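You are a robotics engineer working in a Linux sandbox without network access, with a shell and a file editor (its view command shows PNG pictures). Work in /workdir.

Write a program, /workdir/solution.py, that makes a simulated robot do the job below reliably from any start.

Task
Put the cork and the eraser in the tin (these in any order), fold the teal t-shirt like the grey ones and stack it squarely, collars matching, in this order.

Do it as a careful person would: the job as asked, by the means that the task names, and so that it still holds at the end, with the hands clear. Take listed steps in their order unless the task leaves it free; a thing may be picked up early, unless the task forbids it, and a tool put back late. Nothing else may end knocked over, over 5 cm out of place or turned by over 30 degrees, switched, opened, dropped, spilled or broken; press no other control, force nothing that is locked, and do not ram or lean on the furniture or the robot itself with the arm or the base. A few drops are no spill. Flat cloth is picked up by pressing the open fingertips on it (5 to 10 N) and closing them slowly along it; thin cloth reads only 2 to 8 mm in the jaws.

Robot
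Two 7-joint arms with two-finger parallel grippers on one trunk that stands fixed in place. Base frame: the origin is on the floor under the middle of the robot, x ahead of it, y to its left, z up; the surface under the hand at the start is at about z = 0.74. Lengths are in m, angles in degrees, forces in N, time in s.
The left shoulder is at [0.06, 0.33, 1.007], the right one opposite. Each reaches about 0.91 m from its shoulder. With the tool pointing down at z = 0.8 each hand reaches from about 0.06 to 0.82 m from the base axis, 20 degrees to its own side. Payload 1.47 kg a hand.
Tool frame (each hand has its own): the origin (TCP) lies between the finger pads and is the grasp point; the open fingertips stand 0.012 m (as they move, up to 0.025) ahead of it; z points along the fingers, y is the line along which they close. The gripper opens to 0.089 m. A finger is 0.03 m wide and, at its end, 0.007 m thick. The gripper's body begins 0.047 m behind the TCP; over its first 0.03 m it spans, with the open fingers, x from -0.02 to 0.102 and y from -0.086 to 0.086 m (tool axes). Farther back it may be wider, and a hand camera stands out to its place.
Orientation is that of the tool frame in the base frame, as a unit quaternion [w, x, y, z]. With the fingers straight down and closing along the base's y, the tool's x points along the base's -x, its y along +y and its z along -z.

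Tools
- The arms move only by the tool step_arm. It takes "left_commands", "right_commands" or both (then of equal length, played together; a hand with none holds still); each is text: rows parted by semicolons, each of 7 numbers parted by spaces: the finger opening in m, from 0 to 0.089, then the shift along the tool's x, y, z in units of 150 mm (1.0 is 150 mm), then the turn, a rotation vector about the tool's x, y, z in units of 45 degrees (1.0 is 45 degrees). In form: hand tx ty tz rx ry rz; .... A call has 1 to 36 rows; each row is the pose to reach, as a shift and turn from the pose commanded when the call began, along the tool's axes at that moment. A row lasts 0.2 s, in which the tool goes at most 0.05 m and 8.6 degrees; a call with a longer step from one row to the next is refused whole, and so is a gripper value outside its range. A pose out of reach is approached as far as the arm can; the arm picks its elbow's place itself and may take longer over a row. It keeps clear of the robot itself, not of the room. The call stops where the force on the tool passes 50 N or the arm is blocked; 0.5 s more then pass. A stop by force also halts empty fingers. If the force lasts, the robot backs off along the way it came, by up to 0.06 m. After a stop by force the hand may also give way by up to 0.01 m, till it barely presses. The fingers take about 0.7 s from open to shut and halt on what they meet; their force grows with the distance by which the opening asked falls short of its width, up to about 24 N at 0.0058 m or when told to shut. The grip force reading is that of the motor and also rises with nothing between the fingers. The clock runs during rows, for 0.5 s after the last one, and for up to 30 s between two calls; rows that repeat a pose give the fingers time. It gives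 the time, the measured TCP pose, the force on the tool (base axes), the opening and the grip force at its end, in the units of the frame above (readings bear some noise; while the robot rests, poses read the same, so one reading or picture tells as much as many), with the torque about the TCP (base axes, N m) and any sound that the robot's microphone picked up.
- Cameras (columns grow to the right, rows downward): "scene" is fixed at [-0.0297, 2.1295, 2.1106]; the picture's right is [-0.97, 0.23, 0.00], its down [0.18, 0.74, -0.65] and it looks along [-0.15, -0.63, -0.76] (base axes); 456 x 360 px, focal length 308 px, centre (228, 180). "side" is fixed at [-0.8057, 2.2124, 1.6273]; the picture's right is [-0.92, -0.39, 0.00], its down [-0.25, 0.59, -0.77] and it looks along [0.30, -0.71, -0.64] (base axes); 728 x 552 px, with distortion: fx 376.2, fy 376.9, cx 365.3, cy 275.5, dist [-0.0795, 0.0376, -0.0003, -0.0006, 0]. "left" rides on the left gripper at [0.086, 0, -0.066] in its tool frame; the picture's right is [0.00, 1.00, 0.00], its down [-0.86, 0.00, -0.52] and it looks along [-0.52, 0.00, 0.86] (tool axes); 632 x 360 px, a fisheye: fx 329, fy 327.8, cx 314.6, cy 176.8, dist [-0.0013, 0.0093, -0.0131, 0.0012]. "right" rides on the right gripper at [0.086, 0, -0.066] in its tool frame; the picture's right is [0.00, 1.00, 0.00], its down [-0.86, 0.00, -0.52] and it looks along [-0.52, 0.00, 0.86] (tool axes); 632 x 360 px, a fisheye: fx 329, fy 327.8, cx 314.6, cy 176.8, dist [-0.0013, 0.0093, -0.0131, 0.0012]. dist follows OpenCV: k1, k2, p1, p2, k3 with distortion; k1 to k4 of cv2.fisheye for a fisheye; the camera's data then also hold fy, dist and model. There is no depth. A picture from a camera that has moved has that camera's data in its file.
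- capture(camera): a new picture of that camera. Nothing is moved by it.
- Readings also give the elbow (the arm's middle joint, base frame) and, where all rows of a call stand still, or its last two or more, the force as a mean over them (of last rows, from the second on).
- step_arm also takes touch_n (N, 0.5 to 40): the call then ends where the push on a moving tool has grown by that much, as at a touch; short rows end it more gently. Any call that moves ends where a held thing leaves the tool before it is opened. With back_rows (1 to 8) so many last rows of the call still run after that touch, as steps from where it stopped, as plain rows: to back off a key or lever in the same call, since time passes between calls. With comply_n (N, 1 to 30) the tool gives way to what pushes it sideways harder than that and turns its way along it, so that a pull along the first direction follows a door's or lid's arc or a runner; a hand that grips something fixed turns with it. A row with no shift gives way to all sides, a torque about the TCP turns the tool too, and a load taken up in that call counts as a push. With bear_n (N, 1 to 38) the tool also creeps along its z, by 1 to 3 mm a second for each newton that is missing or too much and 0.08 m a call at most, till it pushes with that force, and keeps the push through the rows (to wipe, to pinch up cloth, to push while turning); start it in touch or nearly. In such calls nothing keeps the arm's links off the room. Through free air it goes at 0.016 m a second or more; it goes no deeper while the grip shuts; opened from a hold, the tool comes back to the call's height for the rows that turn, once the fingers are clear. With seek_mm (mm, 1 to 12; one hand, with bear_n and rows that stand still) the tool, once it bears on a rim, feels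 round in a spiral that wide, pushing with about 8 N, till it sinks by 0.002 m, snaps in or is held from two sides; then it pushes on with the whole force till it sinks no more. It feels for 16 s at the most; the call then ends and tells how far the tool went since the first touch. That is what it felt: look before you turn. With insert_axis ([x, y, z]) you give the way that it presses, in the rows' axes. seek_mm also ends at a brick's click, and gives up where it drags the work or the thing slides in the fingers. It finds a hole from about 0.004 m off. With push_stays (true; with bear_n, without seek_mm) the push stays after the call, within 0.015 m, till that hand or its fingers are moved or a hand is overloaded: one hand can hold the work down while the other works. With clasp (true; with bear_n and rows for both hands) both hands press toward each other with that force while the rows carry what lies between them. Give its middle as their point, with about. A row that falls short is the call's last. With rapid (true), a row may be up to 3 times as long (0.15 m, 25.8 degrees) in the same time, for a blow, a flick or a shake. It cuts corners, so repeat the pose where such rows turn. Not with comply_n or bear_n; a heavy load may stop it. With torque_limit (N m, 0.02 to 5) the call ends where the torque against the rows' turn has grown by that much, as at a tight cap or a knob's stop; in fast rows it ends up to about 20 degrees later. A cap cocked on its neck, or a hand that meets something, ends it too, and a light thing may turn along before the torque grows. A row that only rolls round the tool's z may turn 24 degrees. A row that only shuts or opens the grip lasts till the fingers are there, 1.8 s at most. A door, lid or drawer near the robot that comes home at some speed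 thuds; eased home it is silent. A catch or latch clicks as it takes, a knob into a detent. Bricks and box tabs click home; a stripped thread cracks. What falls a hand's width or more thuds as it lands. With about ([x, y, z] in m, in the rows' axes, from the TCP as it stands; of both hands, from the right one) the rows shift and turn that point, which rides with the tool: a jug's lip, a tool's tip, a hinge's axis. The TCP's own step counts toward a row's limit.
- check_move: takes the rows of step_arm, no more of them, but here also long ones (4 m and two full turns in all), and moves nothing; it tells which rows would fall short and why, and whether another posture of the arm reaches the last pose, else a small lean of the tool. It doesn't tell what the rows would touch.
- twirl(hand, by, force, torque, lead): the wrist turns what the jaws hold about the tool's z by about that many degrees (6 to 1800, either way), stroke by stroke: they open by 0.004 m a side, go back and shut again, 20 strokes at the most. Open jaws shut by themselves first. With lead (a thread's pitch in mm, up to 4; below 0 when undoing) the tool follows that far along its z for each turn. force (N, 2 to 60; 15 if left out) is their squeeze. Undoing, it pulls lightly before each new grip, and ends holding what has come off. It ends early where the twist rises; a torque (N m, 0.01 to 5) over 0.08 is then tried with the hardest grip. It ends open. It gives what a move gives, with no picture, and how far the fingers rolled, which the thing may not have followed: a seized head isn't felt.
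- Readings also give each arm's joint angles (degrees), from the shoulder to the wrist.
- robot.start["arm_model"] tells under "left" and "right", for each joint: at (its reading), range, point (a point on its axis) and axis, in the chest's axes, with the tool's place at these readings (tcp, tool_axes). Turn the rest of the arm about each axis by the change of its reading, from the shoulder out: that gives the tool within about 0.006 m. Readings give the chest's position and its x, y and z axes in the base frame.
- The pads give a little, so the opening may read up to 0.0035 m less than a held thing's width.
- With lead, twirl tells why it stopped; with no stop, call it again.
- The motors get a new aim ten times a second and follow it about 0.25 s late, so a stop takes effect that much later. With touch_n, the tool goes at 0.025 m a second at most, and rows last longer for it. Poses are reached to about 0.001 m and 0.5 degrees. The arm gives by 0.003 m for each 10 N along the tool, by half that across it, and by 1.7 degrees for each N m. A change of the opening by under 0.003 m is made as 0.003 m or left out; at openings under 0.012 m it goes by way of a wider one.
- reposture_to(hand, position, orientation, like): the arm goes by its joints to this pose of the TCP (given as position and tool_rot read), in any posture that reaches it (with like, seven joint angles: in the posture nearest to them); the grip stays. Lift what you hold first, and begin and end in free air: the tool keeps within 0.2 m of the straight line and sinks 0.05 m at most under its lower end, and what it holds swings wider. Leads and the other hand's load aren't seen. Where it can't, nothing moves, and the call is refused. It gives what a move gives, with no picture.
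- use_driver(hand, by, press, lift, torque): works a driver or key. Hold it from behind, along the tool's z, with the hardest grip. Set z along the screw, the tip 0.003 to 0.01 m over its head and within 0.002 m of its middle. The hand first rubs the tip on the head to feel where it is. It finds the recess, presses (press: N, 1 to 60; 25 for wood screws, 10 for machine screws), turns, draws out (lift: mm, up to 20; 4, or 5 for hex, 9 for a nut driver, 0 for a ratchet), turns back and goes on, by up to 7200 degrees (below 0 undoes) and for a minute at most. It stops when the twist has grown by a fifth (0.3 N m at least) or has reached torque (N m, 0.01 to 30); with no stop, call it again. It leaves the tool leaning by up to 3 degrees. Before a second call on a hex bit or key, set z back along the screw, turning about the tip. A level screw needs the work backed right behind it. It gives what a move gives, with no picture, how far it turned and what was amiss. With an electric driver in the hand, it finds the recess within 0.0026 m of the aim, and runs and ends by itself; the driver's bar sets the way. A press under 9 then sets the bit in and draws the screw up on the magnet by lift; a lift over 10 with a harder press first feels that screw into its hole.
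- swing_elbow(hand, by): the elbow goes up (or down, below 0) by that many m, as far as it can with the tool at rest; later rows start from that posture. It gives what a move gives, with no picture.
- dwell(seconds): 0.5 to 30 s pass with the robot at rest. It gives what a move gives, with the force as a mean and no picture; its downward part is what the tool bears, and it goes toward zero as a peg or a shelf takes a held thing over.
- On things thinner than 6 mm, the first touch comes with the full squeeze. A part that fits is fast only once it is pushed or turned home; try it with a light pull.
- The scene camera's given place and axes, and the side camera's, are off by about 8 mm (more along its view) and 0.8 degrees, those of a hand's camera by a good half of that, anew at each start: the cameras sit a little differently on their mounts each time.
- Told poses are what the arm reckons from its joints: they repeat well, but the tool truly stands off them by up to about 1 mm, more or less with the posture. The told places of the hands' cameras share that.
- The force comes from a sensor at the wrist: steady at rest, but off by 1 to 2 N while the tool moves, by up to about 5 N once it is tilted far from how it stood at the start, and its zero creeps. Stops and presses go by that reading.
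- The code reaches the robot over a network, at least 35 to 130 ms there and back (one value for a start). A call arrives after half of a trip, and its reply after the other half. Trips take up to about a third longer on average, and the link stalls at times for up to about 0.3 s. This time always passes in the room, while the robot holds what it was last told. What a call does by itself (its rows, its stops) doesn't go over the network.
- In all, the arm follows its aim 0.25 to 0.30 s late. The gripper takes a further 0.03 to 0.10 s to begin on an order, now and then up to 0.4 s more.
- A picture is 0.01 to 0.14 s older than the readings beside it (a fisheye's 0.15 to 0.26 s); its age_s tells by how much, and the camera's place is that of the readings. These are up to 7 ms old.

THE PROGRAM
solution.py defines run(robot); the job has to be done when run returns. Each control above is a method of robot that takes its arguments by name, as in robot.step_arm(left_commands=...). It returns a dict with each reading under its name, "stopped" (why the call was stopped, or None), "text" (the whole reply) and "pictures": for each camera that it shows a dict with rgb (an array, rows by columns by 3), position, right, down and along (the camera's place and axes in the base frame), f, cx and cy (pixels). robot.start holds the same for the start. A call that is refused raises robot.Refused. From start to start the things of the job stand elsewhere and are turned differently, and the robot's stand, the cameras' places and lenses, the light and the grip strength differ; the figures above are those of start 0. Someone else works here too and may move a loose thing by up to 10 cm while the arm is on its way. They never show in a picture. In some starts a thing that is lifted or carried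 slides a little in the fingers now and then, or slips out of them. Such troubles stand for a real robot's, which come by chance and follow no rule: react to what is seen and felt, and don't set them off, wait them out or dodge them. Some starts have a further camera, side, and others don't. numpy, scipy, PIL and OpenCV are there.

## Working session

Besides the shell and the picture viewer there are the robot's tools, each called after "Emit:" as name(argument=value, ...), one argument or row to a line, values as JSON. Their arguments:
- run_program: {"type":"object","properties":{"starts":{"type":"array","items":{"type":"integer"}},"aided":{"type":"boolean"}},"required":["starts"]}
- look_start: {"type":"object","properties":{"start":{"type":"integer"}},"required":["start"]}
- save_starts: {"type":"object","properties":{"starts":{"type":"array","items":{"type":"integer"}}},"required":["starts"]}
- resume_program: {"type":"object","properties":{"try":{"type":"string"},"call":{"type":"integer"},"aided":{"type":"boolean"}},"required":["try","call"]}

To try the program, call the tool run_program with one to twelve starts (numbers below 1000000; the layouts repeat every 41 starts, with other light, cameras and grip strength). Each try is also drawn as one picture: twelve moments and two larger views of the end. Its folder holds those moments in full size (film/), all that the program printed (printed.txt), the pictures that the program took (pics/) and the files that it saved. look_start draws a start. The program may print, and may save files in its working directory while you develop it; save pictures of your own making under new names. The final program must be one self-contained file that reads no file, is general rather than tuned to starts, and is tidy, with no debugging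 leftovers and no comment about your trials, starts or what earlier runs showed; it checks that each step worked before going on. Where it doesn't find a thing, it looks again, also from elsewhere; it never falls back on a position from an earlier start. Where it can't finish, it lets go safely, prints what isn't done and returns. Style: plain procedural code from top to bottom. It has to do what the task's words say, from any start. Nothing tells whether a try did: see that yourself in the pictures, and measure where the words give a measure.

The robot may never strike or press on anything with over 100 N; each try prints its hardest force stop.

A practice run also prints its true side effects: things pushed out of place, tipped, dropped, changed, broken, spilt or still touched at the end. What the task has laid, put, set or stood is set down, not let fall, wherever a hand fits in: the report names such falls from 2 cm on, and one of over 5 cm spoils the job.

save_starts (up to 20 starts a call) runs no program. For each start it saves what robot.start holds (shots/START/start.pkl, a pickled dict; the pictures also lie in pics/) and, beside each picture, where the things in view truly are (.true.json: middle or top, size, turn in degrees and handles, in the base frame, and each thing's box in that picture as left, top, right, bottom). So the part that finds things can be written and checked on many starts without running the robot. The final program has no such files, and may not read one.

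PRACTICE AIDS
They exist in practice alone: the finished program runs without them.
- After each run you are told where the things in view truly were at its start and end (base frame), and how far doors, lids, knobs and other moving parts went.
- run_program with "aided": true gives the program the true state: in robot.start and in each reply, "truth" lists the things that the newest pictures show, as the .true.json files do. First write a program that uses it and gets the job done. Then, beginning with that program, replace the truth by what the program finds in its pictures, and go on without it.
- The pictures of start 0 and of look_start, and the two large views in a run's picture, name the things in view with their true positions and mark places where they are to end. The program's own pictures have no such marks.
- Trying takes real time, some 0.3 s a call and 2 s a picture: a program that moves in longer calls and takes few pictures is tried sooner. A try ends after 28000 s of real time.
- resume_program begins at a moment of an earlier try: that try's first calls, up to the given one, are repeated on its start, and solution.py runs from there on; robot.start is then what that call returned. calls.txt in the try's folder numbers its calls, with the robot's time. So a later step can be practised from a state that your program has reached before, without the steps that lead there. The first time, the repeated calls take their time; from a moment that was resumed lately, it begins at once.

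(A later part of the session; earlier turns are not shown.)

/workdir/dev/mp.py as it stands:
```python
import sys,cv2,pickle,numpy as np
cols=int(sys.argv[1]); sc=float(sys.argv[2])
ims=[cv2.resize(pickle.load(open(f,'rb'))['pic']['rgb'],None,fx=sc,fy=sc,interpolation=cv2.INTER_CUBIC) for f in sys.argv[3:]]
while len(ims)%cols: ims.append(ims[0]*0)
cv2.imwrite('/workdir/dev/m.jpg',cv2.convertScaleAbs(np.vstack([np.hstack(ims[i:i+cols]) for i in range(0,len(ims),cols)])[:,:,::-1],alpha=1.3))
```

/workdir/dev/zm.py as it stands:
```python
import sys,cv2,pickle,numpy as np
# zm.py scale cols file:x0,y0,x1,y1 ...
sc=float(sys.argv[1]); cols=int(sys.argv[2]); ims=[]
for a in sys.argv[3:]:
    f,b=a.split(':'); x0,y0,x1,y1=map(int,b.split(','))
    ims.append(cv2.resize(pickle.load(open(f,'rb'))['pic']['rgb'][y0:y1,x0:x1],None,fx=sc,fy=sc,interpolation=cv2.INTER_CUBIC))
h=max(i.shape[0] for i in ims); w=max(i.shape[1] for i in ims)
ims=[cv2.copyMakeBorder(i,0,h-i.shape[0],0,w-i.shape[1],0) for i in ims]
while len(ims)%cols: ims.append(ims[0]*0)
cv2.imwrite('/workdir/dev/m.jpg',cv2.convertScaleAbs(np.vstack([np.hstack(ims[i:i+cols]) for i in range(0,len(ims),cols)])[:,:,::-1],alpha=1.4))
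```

```bash
cd /workdir; cat runs/031_start0/log.txt | cut -c1-330 | grep -v "plan \|pressed\|picture"; python3 dev/mp.py 3 0.75 runs/031_start0/v*.pkl
```

```text
  74.8    truth {'centre': [0.521, 0.02, 0.742], 'size': None, 'top_z': 0.747, 'own_corners': [[0.29, -0.146, 0.742], [0.289, 0.187, 0.742], [0.636, 0.273, 0.743], [0.636, -0.232, 0.743]], 'neck': [0.724, 0.02, 0.742], 'lies_open': 1.0}
  74.8 spread t-shirt [0.2885 0.0211] yaw 0.1 len 0.4473 half 0.1653
  74.8    left  [165. 165. 166. 166. 166. 165. 214. 242. 259. 208. 130.] right [165. 165. 165. 166. 165. 166. 214. 241. 258. 209. 130.]
  74.8    end   [433. 446. 442. 436. 434. 435. 442. 446. 433.]
  81.6    truth {'centre': [0.521, 0.02, 0.742], 'size': None, 'top_z': 0.747, 'own_corners': [[0.29, -0.146, 0.742], [0.289, 0.187, 0.742], [0.636, 0.273, 0.743], [0.636, -0.232, 0.743]], 'neck': [0.724, 0.02, 0.742], 'lies_open': 1.0}
  81.6 still there? 314 [0.0015 0.0018 0.0021]
  88.9 pinched | l tip=[0.6203 0.2439 0.0015] F=[-0.9  1.9  6.5] w=0.0036 | r tip=[0.3094 0.1581 0.0016] F=[-0.1  1.1  5.5] w=0.0040
  94.8 over | l tip=[ 0.616  -0.0094  0.012 ] F=[-0.8  0.4  1.4] w=0.0036 | r tip=[0.308  0.0637 0.0117] F=[ 0.2 -0.3  0.5] w=0.0040
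 108.8    truth {'centre': [0.518, -0.009, 0.744], 'size': None, 'top_z': 0.759, 'own_corners': [[0.286, -0.142, 0.742], [0.29, 0.046, 0.758], [0.628, -0.028, 0.753], [0.633, -0.229, 0.742]], 'neck': [0.72, 0.022, 0.742], 'lies_open': 0.78}
 108.8 t-shirt [ 0.2869 -0.0132] yaw 0.3 len 0.4455 half 0.1272
 108.8    left  [126. 127. 127. 128. 128. 128. 128. 128. 127. 127. 126.] right [126. 127. 127. 128. 127. 128. 178. 206. 221. 168.  88.]
 108.8    end   [417. 426. 434. 447. 439. 433. 432. 435. 443.]
 108.8 == checkpoint half
 113.9    truth {'centre': [0.518, -0.009, 0.744], 'size': None, 'top_z': 0.759, 'own_corners': [[0.286, -0.142, 0.742], [0.29, 0.046, 0.758], [0.628, -0.028, 0.753], [0.633, -0.229, 0.742]], 'neck': [0.72, 0.022, 0.742], 'lies_open': 0.78}
 113.9    truth grey [0.426, -0.428, 0.771] -88.0
 113.9 still there? 284 [0.0011 0.0014 0.0017]
 121.0 pinched | l tip=[0.2998 0.4201 0.2846] F=[-0.5  0.   0. ] w=0.0256 | r tip=[ 0.6187 -0.1981  0.002 ] F=[ 1.  -1.1  4.7] w=0.0032
 125.3 over | l tip=[0.2998 0.42   0.2846] F=[-0.3 -0.2  0.3] w=0.0256 | r tip=[ 0.6153 -0.1029  0.0141] F=[ 0.  -0.5  0.3] w=0.0032
 136.4    truth {'centre': [0.518, -0.005, 0.745], 'size': None, 'top_z': 0.759, 'own_corners': [[0.286, -0.145, 0.742], [0.29, 0.046, 0.758], [0.627, -0.029, 0.753], [0.624, -0.082, 0.756]], 'neck': [0.719, 0.021, 0.742], 'lies_open': 0.73}
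 136.4 t-shirt [ 0.2877 -0.0146] yaw 0.4 len 0.4444 half 0.1288
 136.4    left  [127. 128. 129. 129. 129. 129. 129. 128. 128. 127. 126.] right [128. 128. 129. 129. 129. 129. 135. 135. 135. 134.  86.]
 136.4    end   [416. 424. 433. 444. 436. 431. 431. 434. 445.]
 144.4    truth {'centre': [0.518, -0.005, 0.745], 'size': None, 'top_z': 0.759, 'own_corners': [[0.286, -0.145, 0.742], [0.29, 0.046, 0.758], [0.627, -0.029, 0.753], [0.624, -0.082, 0.756]], 'neck': [0.719, 0.021, 0.742], 'lies_open': 0.73}
 144.4    truth grey [0.426, -0.428, 0.771] -88.0
 144.4 still there? 249 [0.0012 0.0014 0.0016]
 153.1 pinched | l tip=[ 0.3086 -0.114   0.0017] F=[-0.3 -1.8  5.5] w=0.0043 | r tip=[ 0.6234 -0.1162  0.0032] F=[-0.4 -1.9  6.1] w=0.0050
 157.4 over | l tip=[ 0.3071 -0.0183  0.0122] F=[0.  1.1 0.2] w=0.0040 | r tip=[ 0.62   -0.0152  0.012 ] F=[-0.2 -0.6  0.7] w=0.0047
 172.3    truth {'centre': [0.515, 0.024, 0.747], 'size': None, 'top_z': 0.765, 'own_corners': [[0.289, 0.0, 0.759], [0.288, 0.045, 0.758], [0.624, -0.007, 0.75], [0.625, -0.034, 0.745]], 'neck': [0.716, 0.033, 0.742], 'lies_open': 0.53}
 172.3 t-shirt [0.2868 0.0184] yaw 2.5 len 0.4411 half 0.0912
 172.3    left  [90. 90. 90. 91. 91. 92. 92. 92. 92. 91. 91.] right [86. 89. 91. 92. 93. 93. 92. 91. 91. 93. 91.]
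 172.3    end   [425. 440. 434. 428. 428. 431. 439. 437. 426.]
 172.3 == checkpoint strip
 183.0 slid | l tip=[0.3001 0.4195 0.2842] F=[-0.5 -0.1 -0.1] w=0.0259 | r tip=[0.378  0.0222 0.0051] F=[ 1.6 -0.3  3.2] w=0.0803
 190.8    truth {'centre': [0.508, 0.023, 0.747], 'size': None, 'top_z': 0.765, 'own_corners': [[0.282, -0.002, 0.759], [0.28, 0.043, 0.758], [0.618, -0.009, 0.75], [0.619, -0.037, 0.745]], 'neck': [0.71, 0.032, 0.742], 'lies_open': 0.53}
 190.8 t-shirt [0.2782 0.0174] yaw 2.4 len 0.4428 half 0.0919
 190.8    left  [89. 90. 91. 92. 92. 92. 92. 92. 93. 92. 92.] right [87. 90. 91. 92. 93. 93. 92. 92. 92. 93. 93.]
 190.8    end   [429. 438. 436. 431. 430. 433. 441. 440. 430.]
 199.8    truth {'centre': [0.508, 0.023, 0.747], 'size': None, 'top_z': 0.765, 'own_corners': [[0.282, -0.002, 0.759], [0.28, 0.043, 0.758], [0.618, -0.009, 0.75], [0.619, -0.037, 0.745]], 'neck': [0.71, 0.032, 0.742], 'lies_open': 0.53}
 199.8 still there? 256 [0.002  0.0025 0.0031]
 207.9 pinched | l tip=[0.6791 0.0995 0.0056] F=[ 1.2 -0.4  6.4] w=0.0043 | r tip=[ 0.6803 -0.0323  0.0051] F=[ 0.9 -0.2  6.5] w=0.0043
 215.7 over | l tip=[0.2649 0.0858 0.0221] F=[0.8 0.  0.9] w=0.0040 | r tip=[ 0.2748 -0.0503  0.0225] F=[0.3 1.3 0.4] w=0.0040
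 230.5    truth {'centre': [0.354, 0.019, 0.753], 'size': None, 'top_z': 0.78, 'own_corners': [[0.262, -0.007, 0.756], [0.258, 0.044, 0.75], [0.334, -0.019, 0.758], [0.333, -0.047, 0.764]], 'neck': [0.246, 0.007, 0.763], 'lies_open': 0.27}
 230.5 folded t-shirt [0.4533 0.0328] yaw 185.4 len 0.2171 half 0.0928
 230.5    left  [98. 94. 93. 93. 92.] right [95. 94. 93. 92. 95.]
 230.5    end   [214. 218. 217. 217. 217. 217. 210. 208. 207.]
 230.5 == checkpoint bundle
 249.1 slid | l tip=[0.3006 0.4202 0.2856] F=[-0.4 -0.5  0.1] w=0.0259 | r tip=[ 0.4514 -0.0991  0.0116] F=[0.6 1.1 5.2] w=0.0778
 257.2    truth {'centre': [0.443, -0.092, 0.752], 'size': None, 'top_z': 0.779, 'own_corners': [[0.533, -0.12, 0.756], [0.515, -0.162, 0.749], [0.477, -0.071, 0.757], [0.494, -0.047, 0.763]], 'neck': [0.542, -0.137, 0.756], 'lies_open': 0.26}
 257.2    truth grey [0.426, -0.428, 0.771] -88.0
 257.2 folded t-shirt [ 0.3529 -0.0499] yaw -26.1 len 0.2245 half 0.0907
 257.2    left  [97. 93. 91. 90. 90.] right [94. 92. 91. 90. 91.]
 257.2    end   [216. 217. 225. 213. 210. 210. 208. 203. 204.]
 257.2 == checkpoint staged
 257.2   haul 0.025 0 0.00 gap 0.043 wall 0.054 faults 0.00 0.00
 268.9 pinched | l tip=[ 0.3681 -0.1073  0.0088] F=[-0.4 -0.8  6.6] w=0.0079 | r tip=[ 0.4964 -0.1652  0.0071] F=[-1.8 -1.2  5.6] w=0.0076
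 271.2 hauled | l tip=[ 0.3399 -0.1462  0.0962] F=[ 2.2  0.1 -0.2] w=0.0079 | r tip=[ 0.4716 -0.2104  0.0972] F=[-1.9  0.8 -0.7] w=0.0072
 276.6 hauled | l tip=[ 0.3497 -0.4787  0.0647] F=[ 2.9  4.1 -0.6] w=0.0076 | r tip=[ 0.4959 -0.4685  0.061 ] F=[-1.2  0.   0.2] w=0.0072
 278.1 opened | l tip=[ 0.3489 -0.4784  0.0716] F=[ 0.9  3.4 -1.3] w=0.0295 | r tip=[ 0.4961 -0.4683  0.0678] F=[ 0.1 -0.3 -0.5] w=0.0299
 278.1    truth {'centre': [0.409, -0.42, 0.797], 'size': None, 'top_z': 0.835, 'own_corners': [[0.5, -0.395, 0.792], [0.506, -0.453, 0.79], [0.435, -0.389, 0.8], [0.428, -0.359, 0.806]], 'neck': [0.519, -0.411, 0.783], 'lies_open': 0.23}
 278.1    truth grey [0.426, -0.432, 0.771] -87.0
 278.1    truth {'centre': [0.409, -0.42, 0.797], 'size': None, 'top_z': 0.835, 'own_corners': [[0.5, -0.395, 0.792], [0.506, -0.453, 0.79], [0.435, -0.389, 0.8], [0.428, -0.359, 0.806]], 'neck': [0.519, -0.411, 0.783], 'lies_open': 0.23}
 278.1    truth grey [0.426, -0.432, 0.771] -87.0
 279.5 stroked | l tip=[ 0.3501 -0.5038  0.0735] F=[ 0.9  3.6 -1.1] w=0.0295 | r tip=[ 0.4963 -0.4943  0.0681] F=[ 0.2 -0.3 -0.5] w=0.0302
 279.5    truth {'centre': [0.409, -0.429, 0.795], 'size': None, 'top_z': 0.826, 'own_corners': [[0.5, -0.395, 0.792], [0.506, -0.457, 0.791], [0.435, -0.393, 0.8], [0.427, -0.363, 0.807]], 'neck': [0.518, -0.417, 0.785], 'lies_open': 0.27}
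 279.5    truth grey [0.426, -0.432, 0.771] -87.0
 279.5    truth {'centre': [0.409, -0.429, 0.795], 'size': None, 'top_z': 0.826, 'own_corners': [[0.5, -0.395, 0.792], [0.506, -0.457, 0.791], [0.435, -0.393, 0.8], [0.427, -0.363, 0.807]], 'neck': [0.518, -0.417, 0.785], 'lies_open': 0.27}
 279.5    truth grey [0.426, -0.432, 0.771] -87.0
 285.5 == checkpoint drawn
 292.8    truth {'centre': [0.409, -0.429, 0.794], 'size': None, 'top_z': 0.817, 'own_corners': [[0.5, -0.395, 0.791], [0.506, -0.456, 0.791], [0.435, -0.392, 0.8], [0.427, -0.362, 0.807]], 'neck': [0.519, -0.416, 0.785], 'lies_open': 0.27}
 292.8    truth grey [0.426, -0.432, 0.771] -87.0
 292.8 stacked [ 0.3108 -0.4454] yaw 7.7 len 0.2238 half 0.0945
 292.8    left  [91. 94. 95. 95. 93.] right [ 96.  95.  93.  96. 101.]
 292.8    end   [213. 221. 219. 211. 208. 212. 216. 211. 206.]
 292.8 offset [-0.0051 -0.0021] 4.842192732079489
 295.2    truth {'centre': [0.409, -0.429, 0.794], 'size': None, 'top_z': 0.817, 'own_corners': [[0.5, -0.395, 0.791], [0.506, -0.456, 0.791], [0.435, -0.392, 0.8], [0.427, -0.362, 0.807]], 'neck': [0.519, -0.416, 0.785], 'lies_open': 0.27}
 295.2    truth grey [0.426, -0.432, 0.771] -87.0
```

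View /workdir/dev/m.jpg

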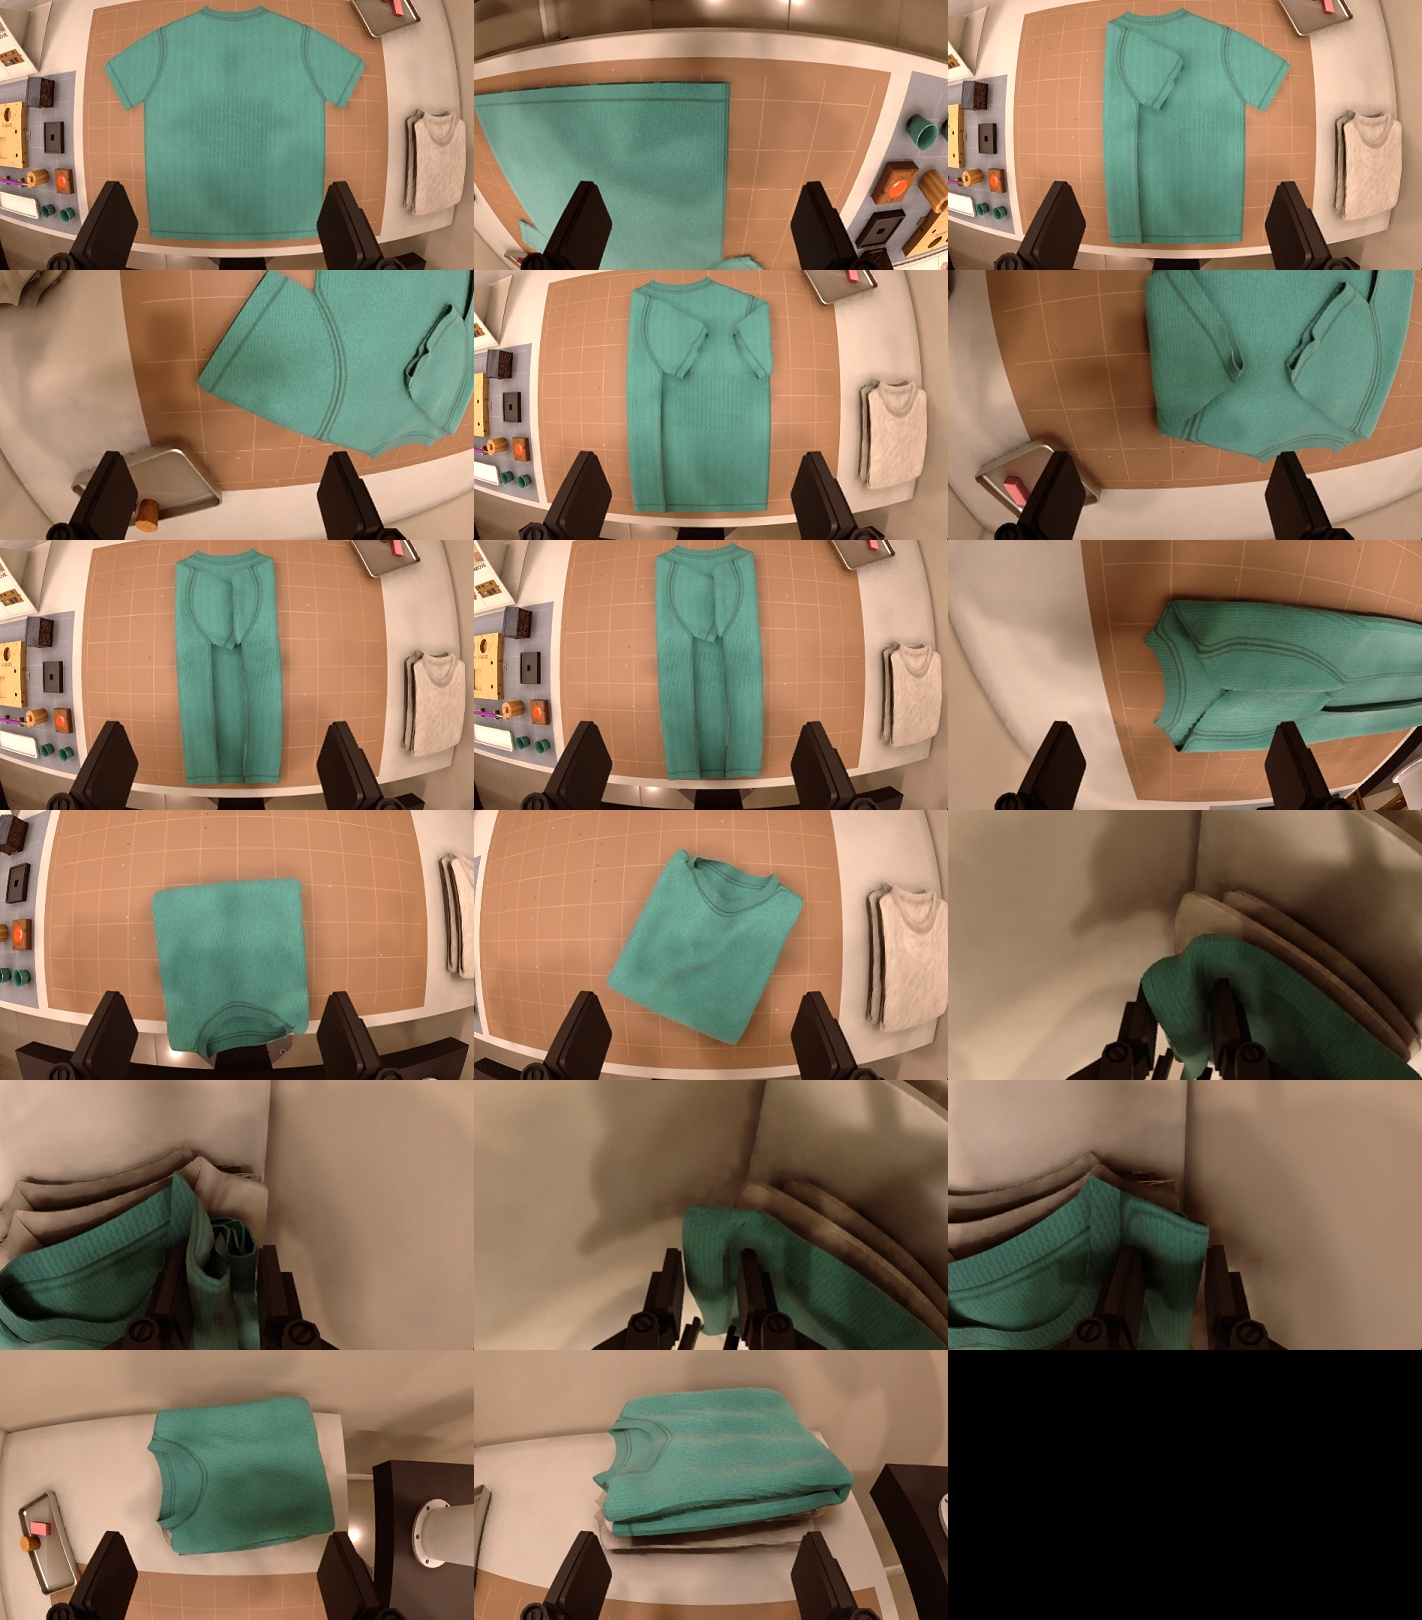

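```bash
cd /workdir; python3 dev/zm.py 1.8 2 runs/030_start0/v14.pkl:150,30,510,320 runs/030_start0/v15.pkl:130,30,520,320 runs/031_start0/v16.pkl:150,30,510,320 runs/031_start0/v17.pkl:130,30,520,320
```

```text
(no output)
```

View /workdir/dev/m.jpg

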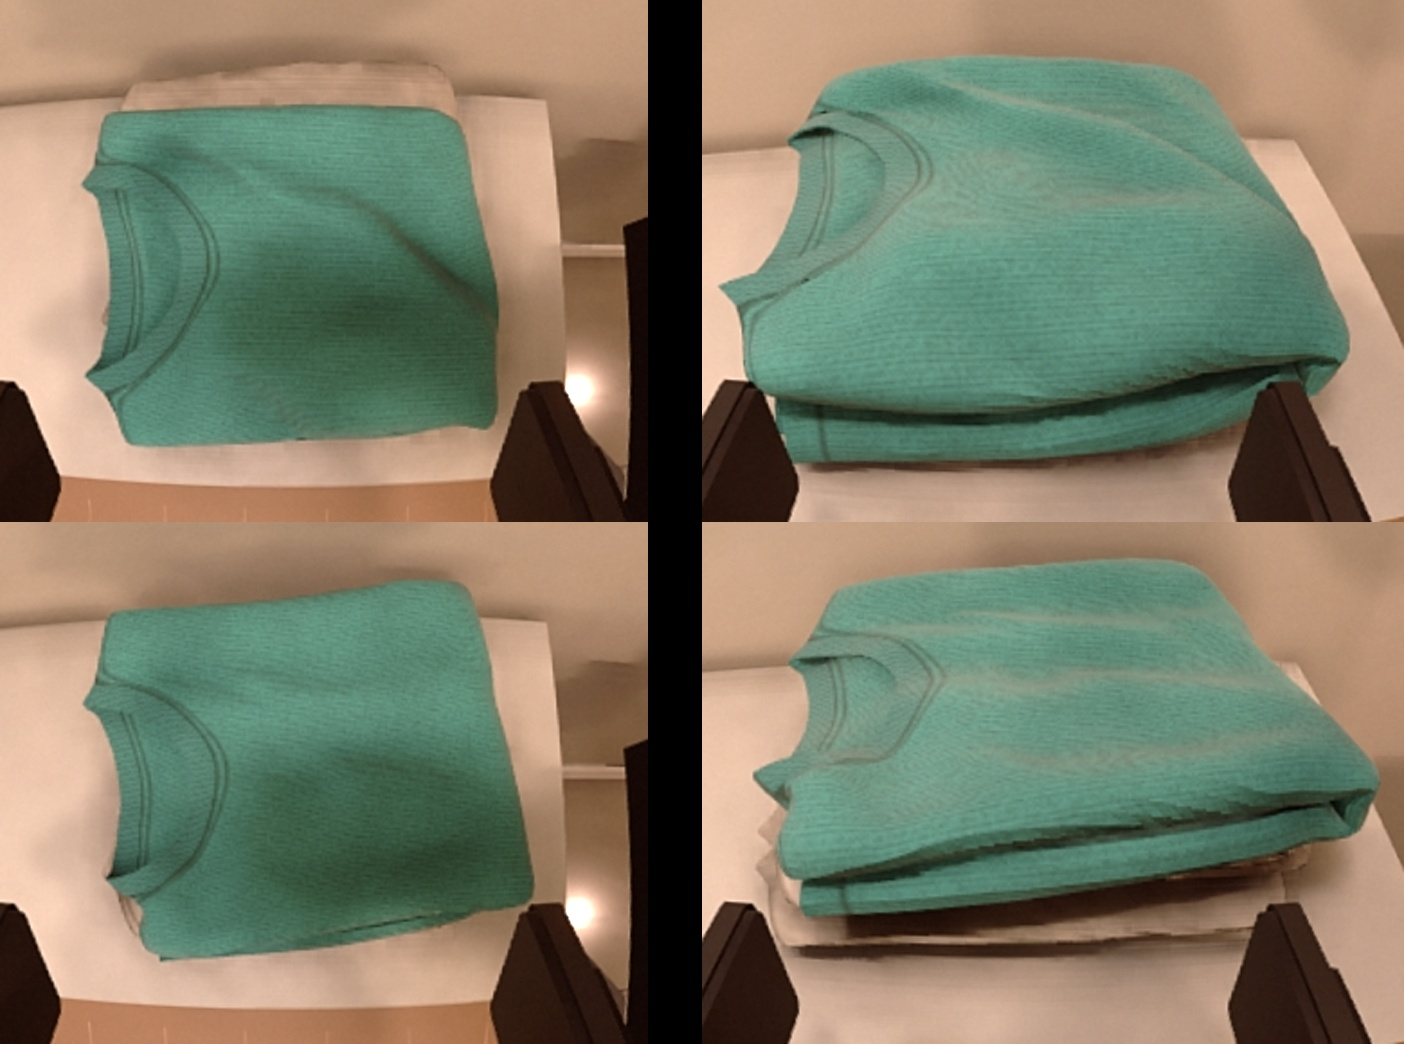

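```bash
cd /workdir; grep -l "drag_keys(mid, -25, pile" runs/*/solution.py; for r in $(grep -l "drag_keys(mid, -25, pile" runs/*/solution.py); do d=$(dirname $r); echo $d; grep -v plan $d/log.txt | tail -12 | cut -c1-260; done
```

```text
runs/014_start0/solution.py
runs/014_start0
slid t=208.3 | l p=[0.3001 0.3502 0.9998] F=[-0.4 -0.5 -0.1] w=0.0281 g=0.0 | r p=[ 0.4259 -0.4274  0.8067] F=[-0.3  2.   2.4] w=0.0803 g=0.7
choose right wall 0.102 way 0.047 lim 10 miss 0.0000 [-42. -19.  31. 124.   5.  91. 165.] [-42. -19.  31. 124.   5.  91. 165.]
repostured right [-40.7 -18.8  29.6 124.7   4.4  91.2 165.4] dev 1.5 
b [[0.538, -0.438, 0.785], [0.511, -0.323, 0.772], [0.441, -0.438, 0.792], [0.427, -0.347, 0.795]] [0.522, -0.367, 0.783] 0.27 0.815 [[0.306, -0.326, 0.792], [0.339, -0.501, 0.791], [0.538, -0.479, 0.792], [0.493, -0.29, 0.76]]
b [0.426, -0.429, 0.771] -88.0
b [0.436, -0.424, 0.75] -91.0
choose right wall 0.070 way 0.070 lim 9 miss 0.0000 [   7.  -34.   10.  142.    6.   72. -166.] [   7.  -34.   10.  142.    6.   72. -166.]
repostured right [  10.1  -33.9    7.3  141.8    4.1   72.  -164.9] dev 2.7 
choose left wall 0.414 way 0.414 lim 12 miss 0.0000 [  48.   50.  -11.  115.  137.   98. -163.] [  48.   50.  -11.  115.  137.   98. -163.]
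choose left wall 0.362 way 0.362 lim 43 miss 0.0000 [  5.  34.  52. 114.   4.  13. 132.] [  5.  34.  52. 114.   4.  13. 132.]
choose left wall 0.362 way 0.362 lim 43 miss 0.0000 [  5.  34.  52. 114.   4.  13. 132.] [  5.  34.  52. 114.   4.  13. 132.]
repostured left [  6.6  32.8  50.6 113.4   8.7  12.7 128.9] dev 4.5 
```

```bash
cd /workdir; grep -E "^(a|b|pressed|slid)" runs/014_start0/log.txt | cut -c1-260 | tail -9
```

```text
pressed t=172.2 | l p=[ 0.3935 -0.1326  0.7696] F=[-0.7  1.1  3.8] w=0.0461 g=0.8 | r p=[ 0.5263 -0.1943  0.7689] F=[-0.2 -0.5  1.4] w=0.0461 g=0.1
a [[0.54, -0.424, 0.786], [0.512, -0.323, 0.772], [0.441, -0.428, 0.794], [0.427, -0.338, 0.792]] [0.522, -0.367, 0.783] 0.27 0.817 [[0.304, -0.324, 0.778], [0.342, -0.498, 0.798], [0.54, -0.463, 0.799], [0.494, -0.283, 0.759]]
a [0.426, -0.429, 0.771] -88.0
a [0.436, -0.424, 0.75] -91.0
pressed t=207.1 | l p=[0.3001 0.3501 0.9998] F=[-0.3 -0.5 -0.2] w=0.0281 g=0.0 | r p=[ 0.4264 -0.4077  0.8084] F=[-0.2 -0.4  0.9] w=0.0799 g=0.6
slid t=208.3 | l p=[0.3001 0.3502 0.9998] F=[-0.4 -0.5 -0.1] w=0.0281 g=0.0 | r p=[ 0.4259 -0.4274  0.8067] F=[-0.3  2.   2.4] w=0.0803 g=0.7
b [[0.538, -0.438, 0.785], [0.511, -0.323, 0.772], [0.441, -0.438, 0.792], [0.427, -0.347, 0.795]] [0.522, -0.367, 0.783] 0.27 0.815 [[0.306, -0.326, 0.792], [0.339, -0.501, 0.791], [0.538, -0.479, 0.792], [0.493, -0.29, 0.76]]
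b [0.426, -0.429, 0.771] -88.0
b [0.436, -0.424, 0.75] -91.0
```

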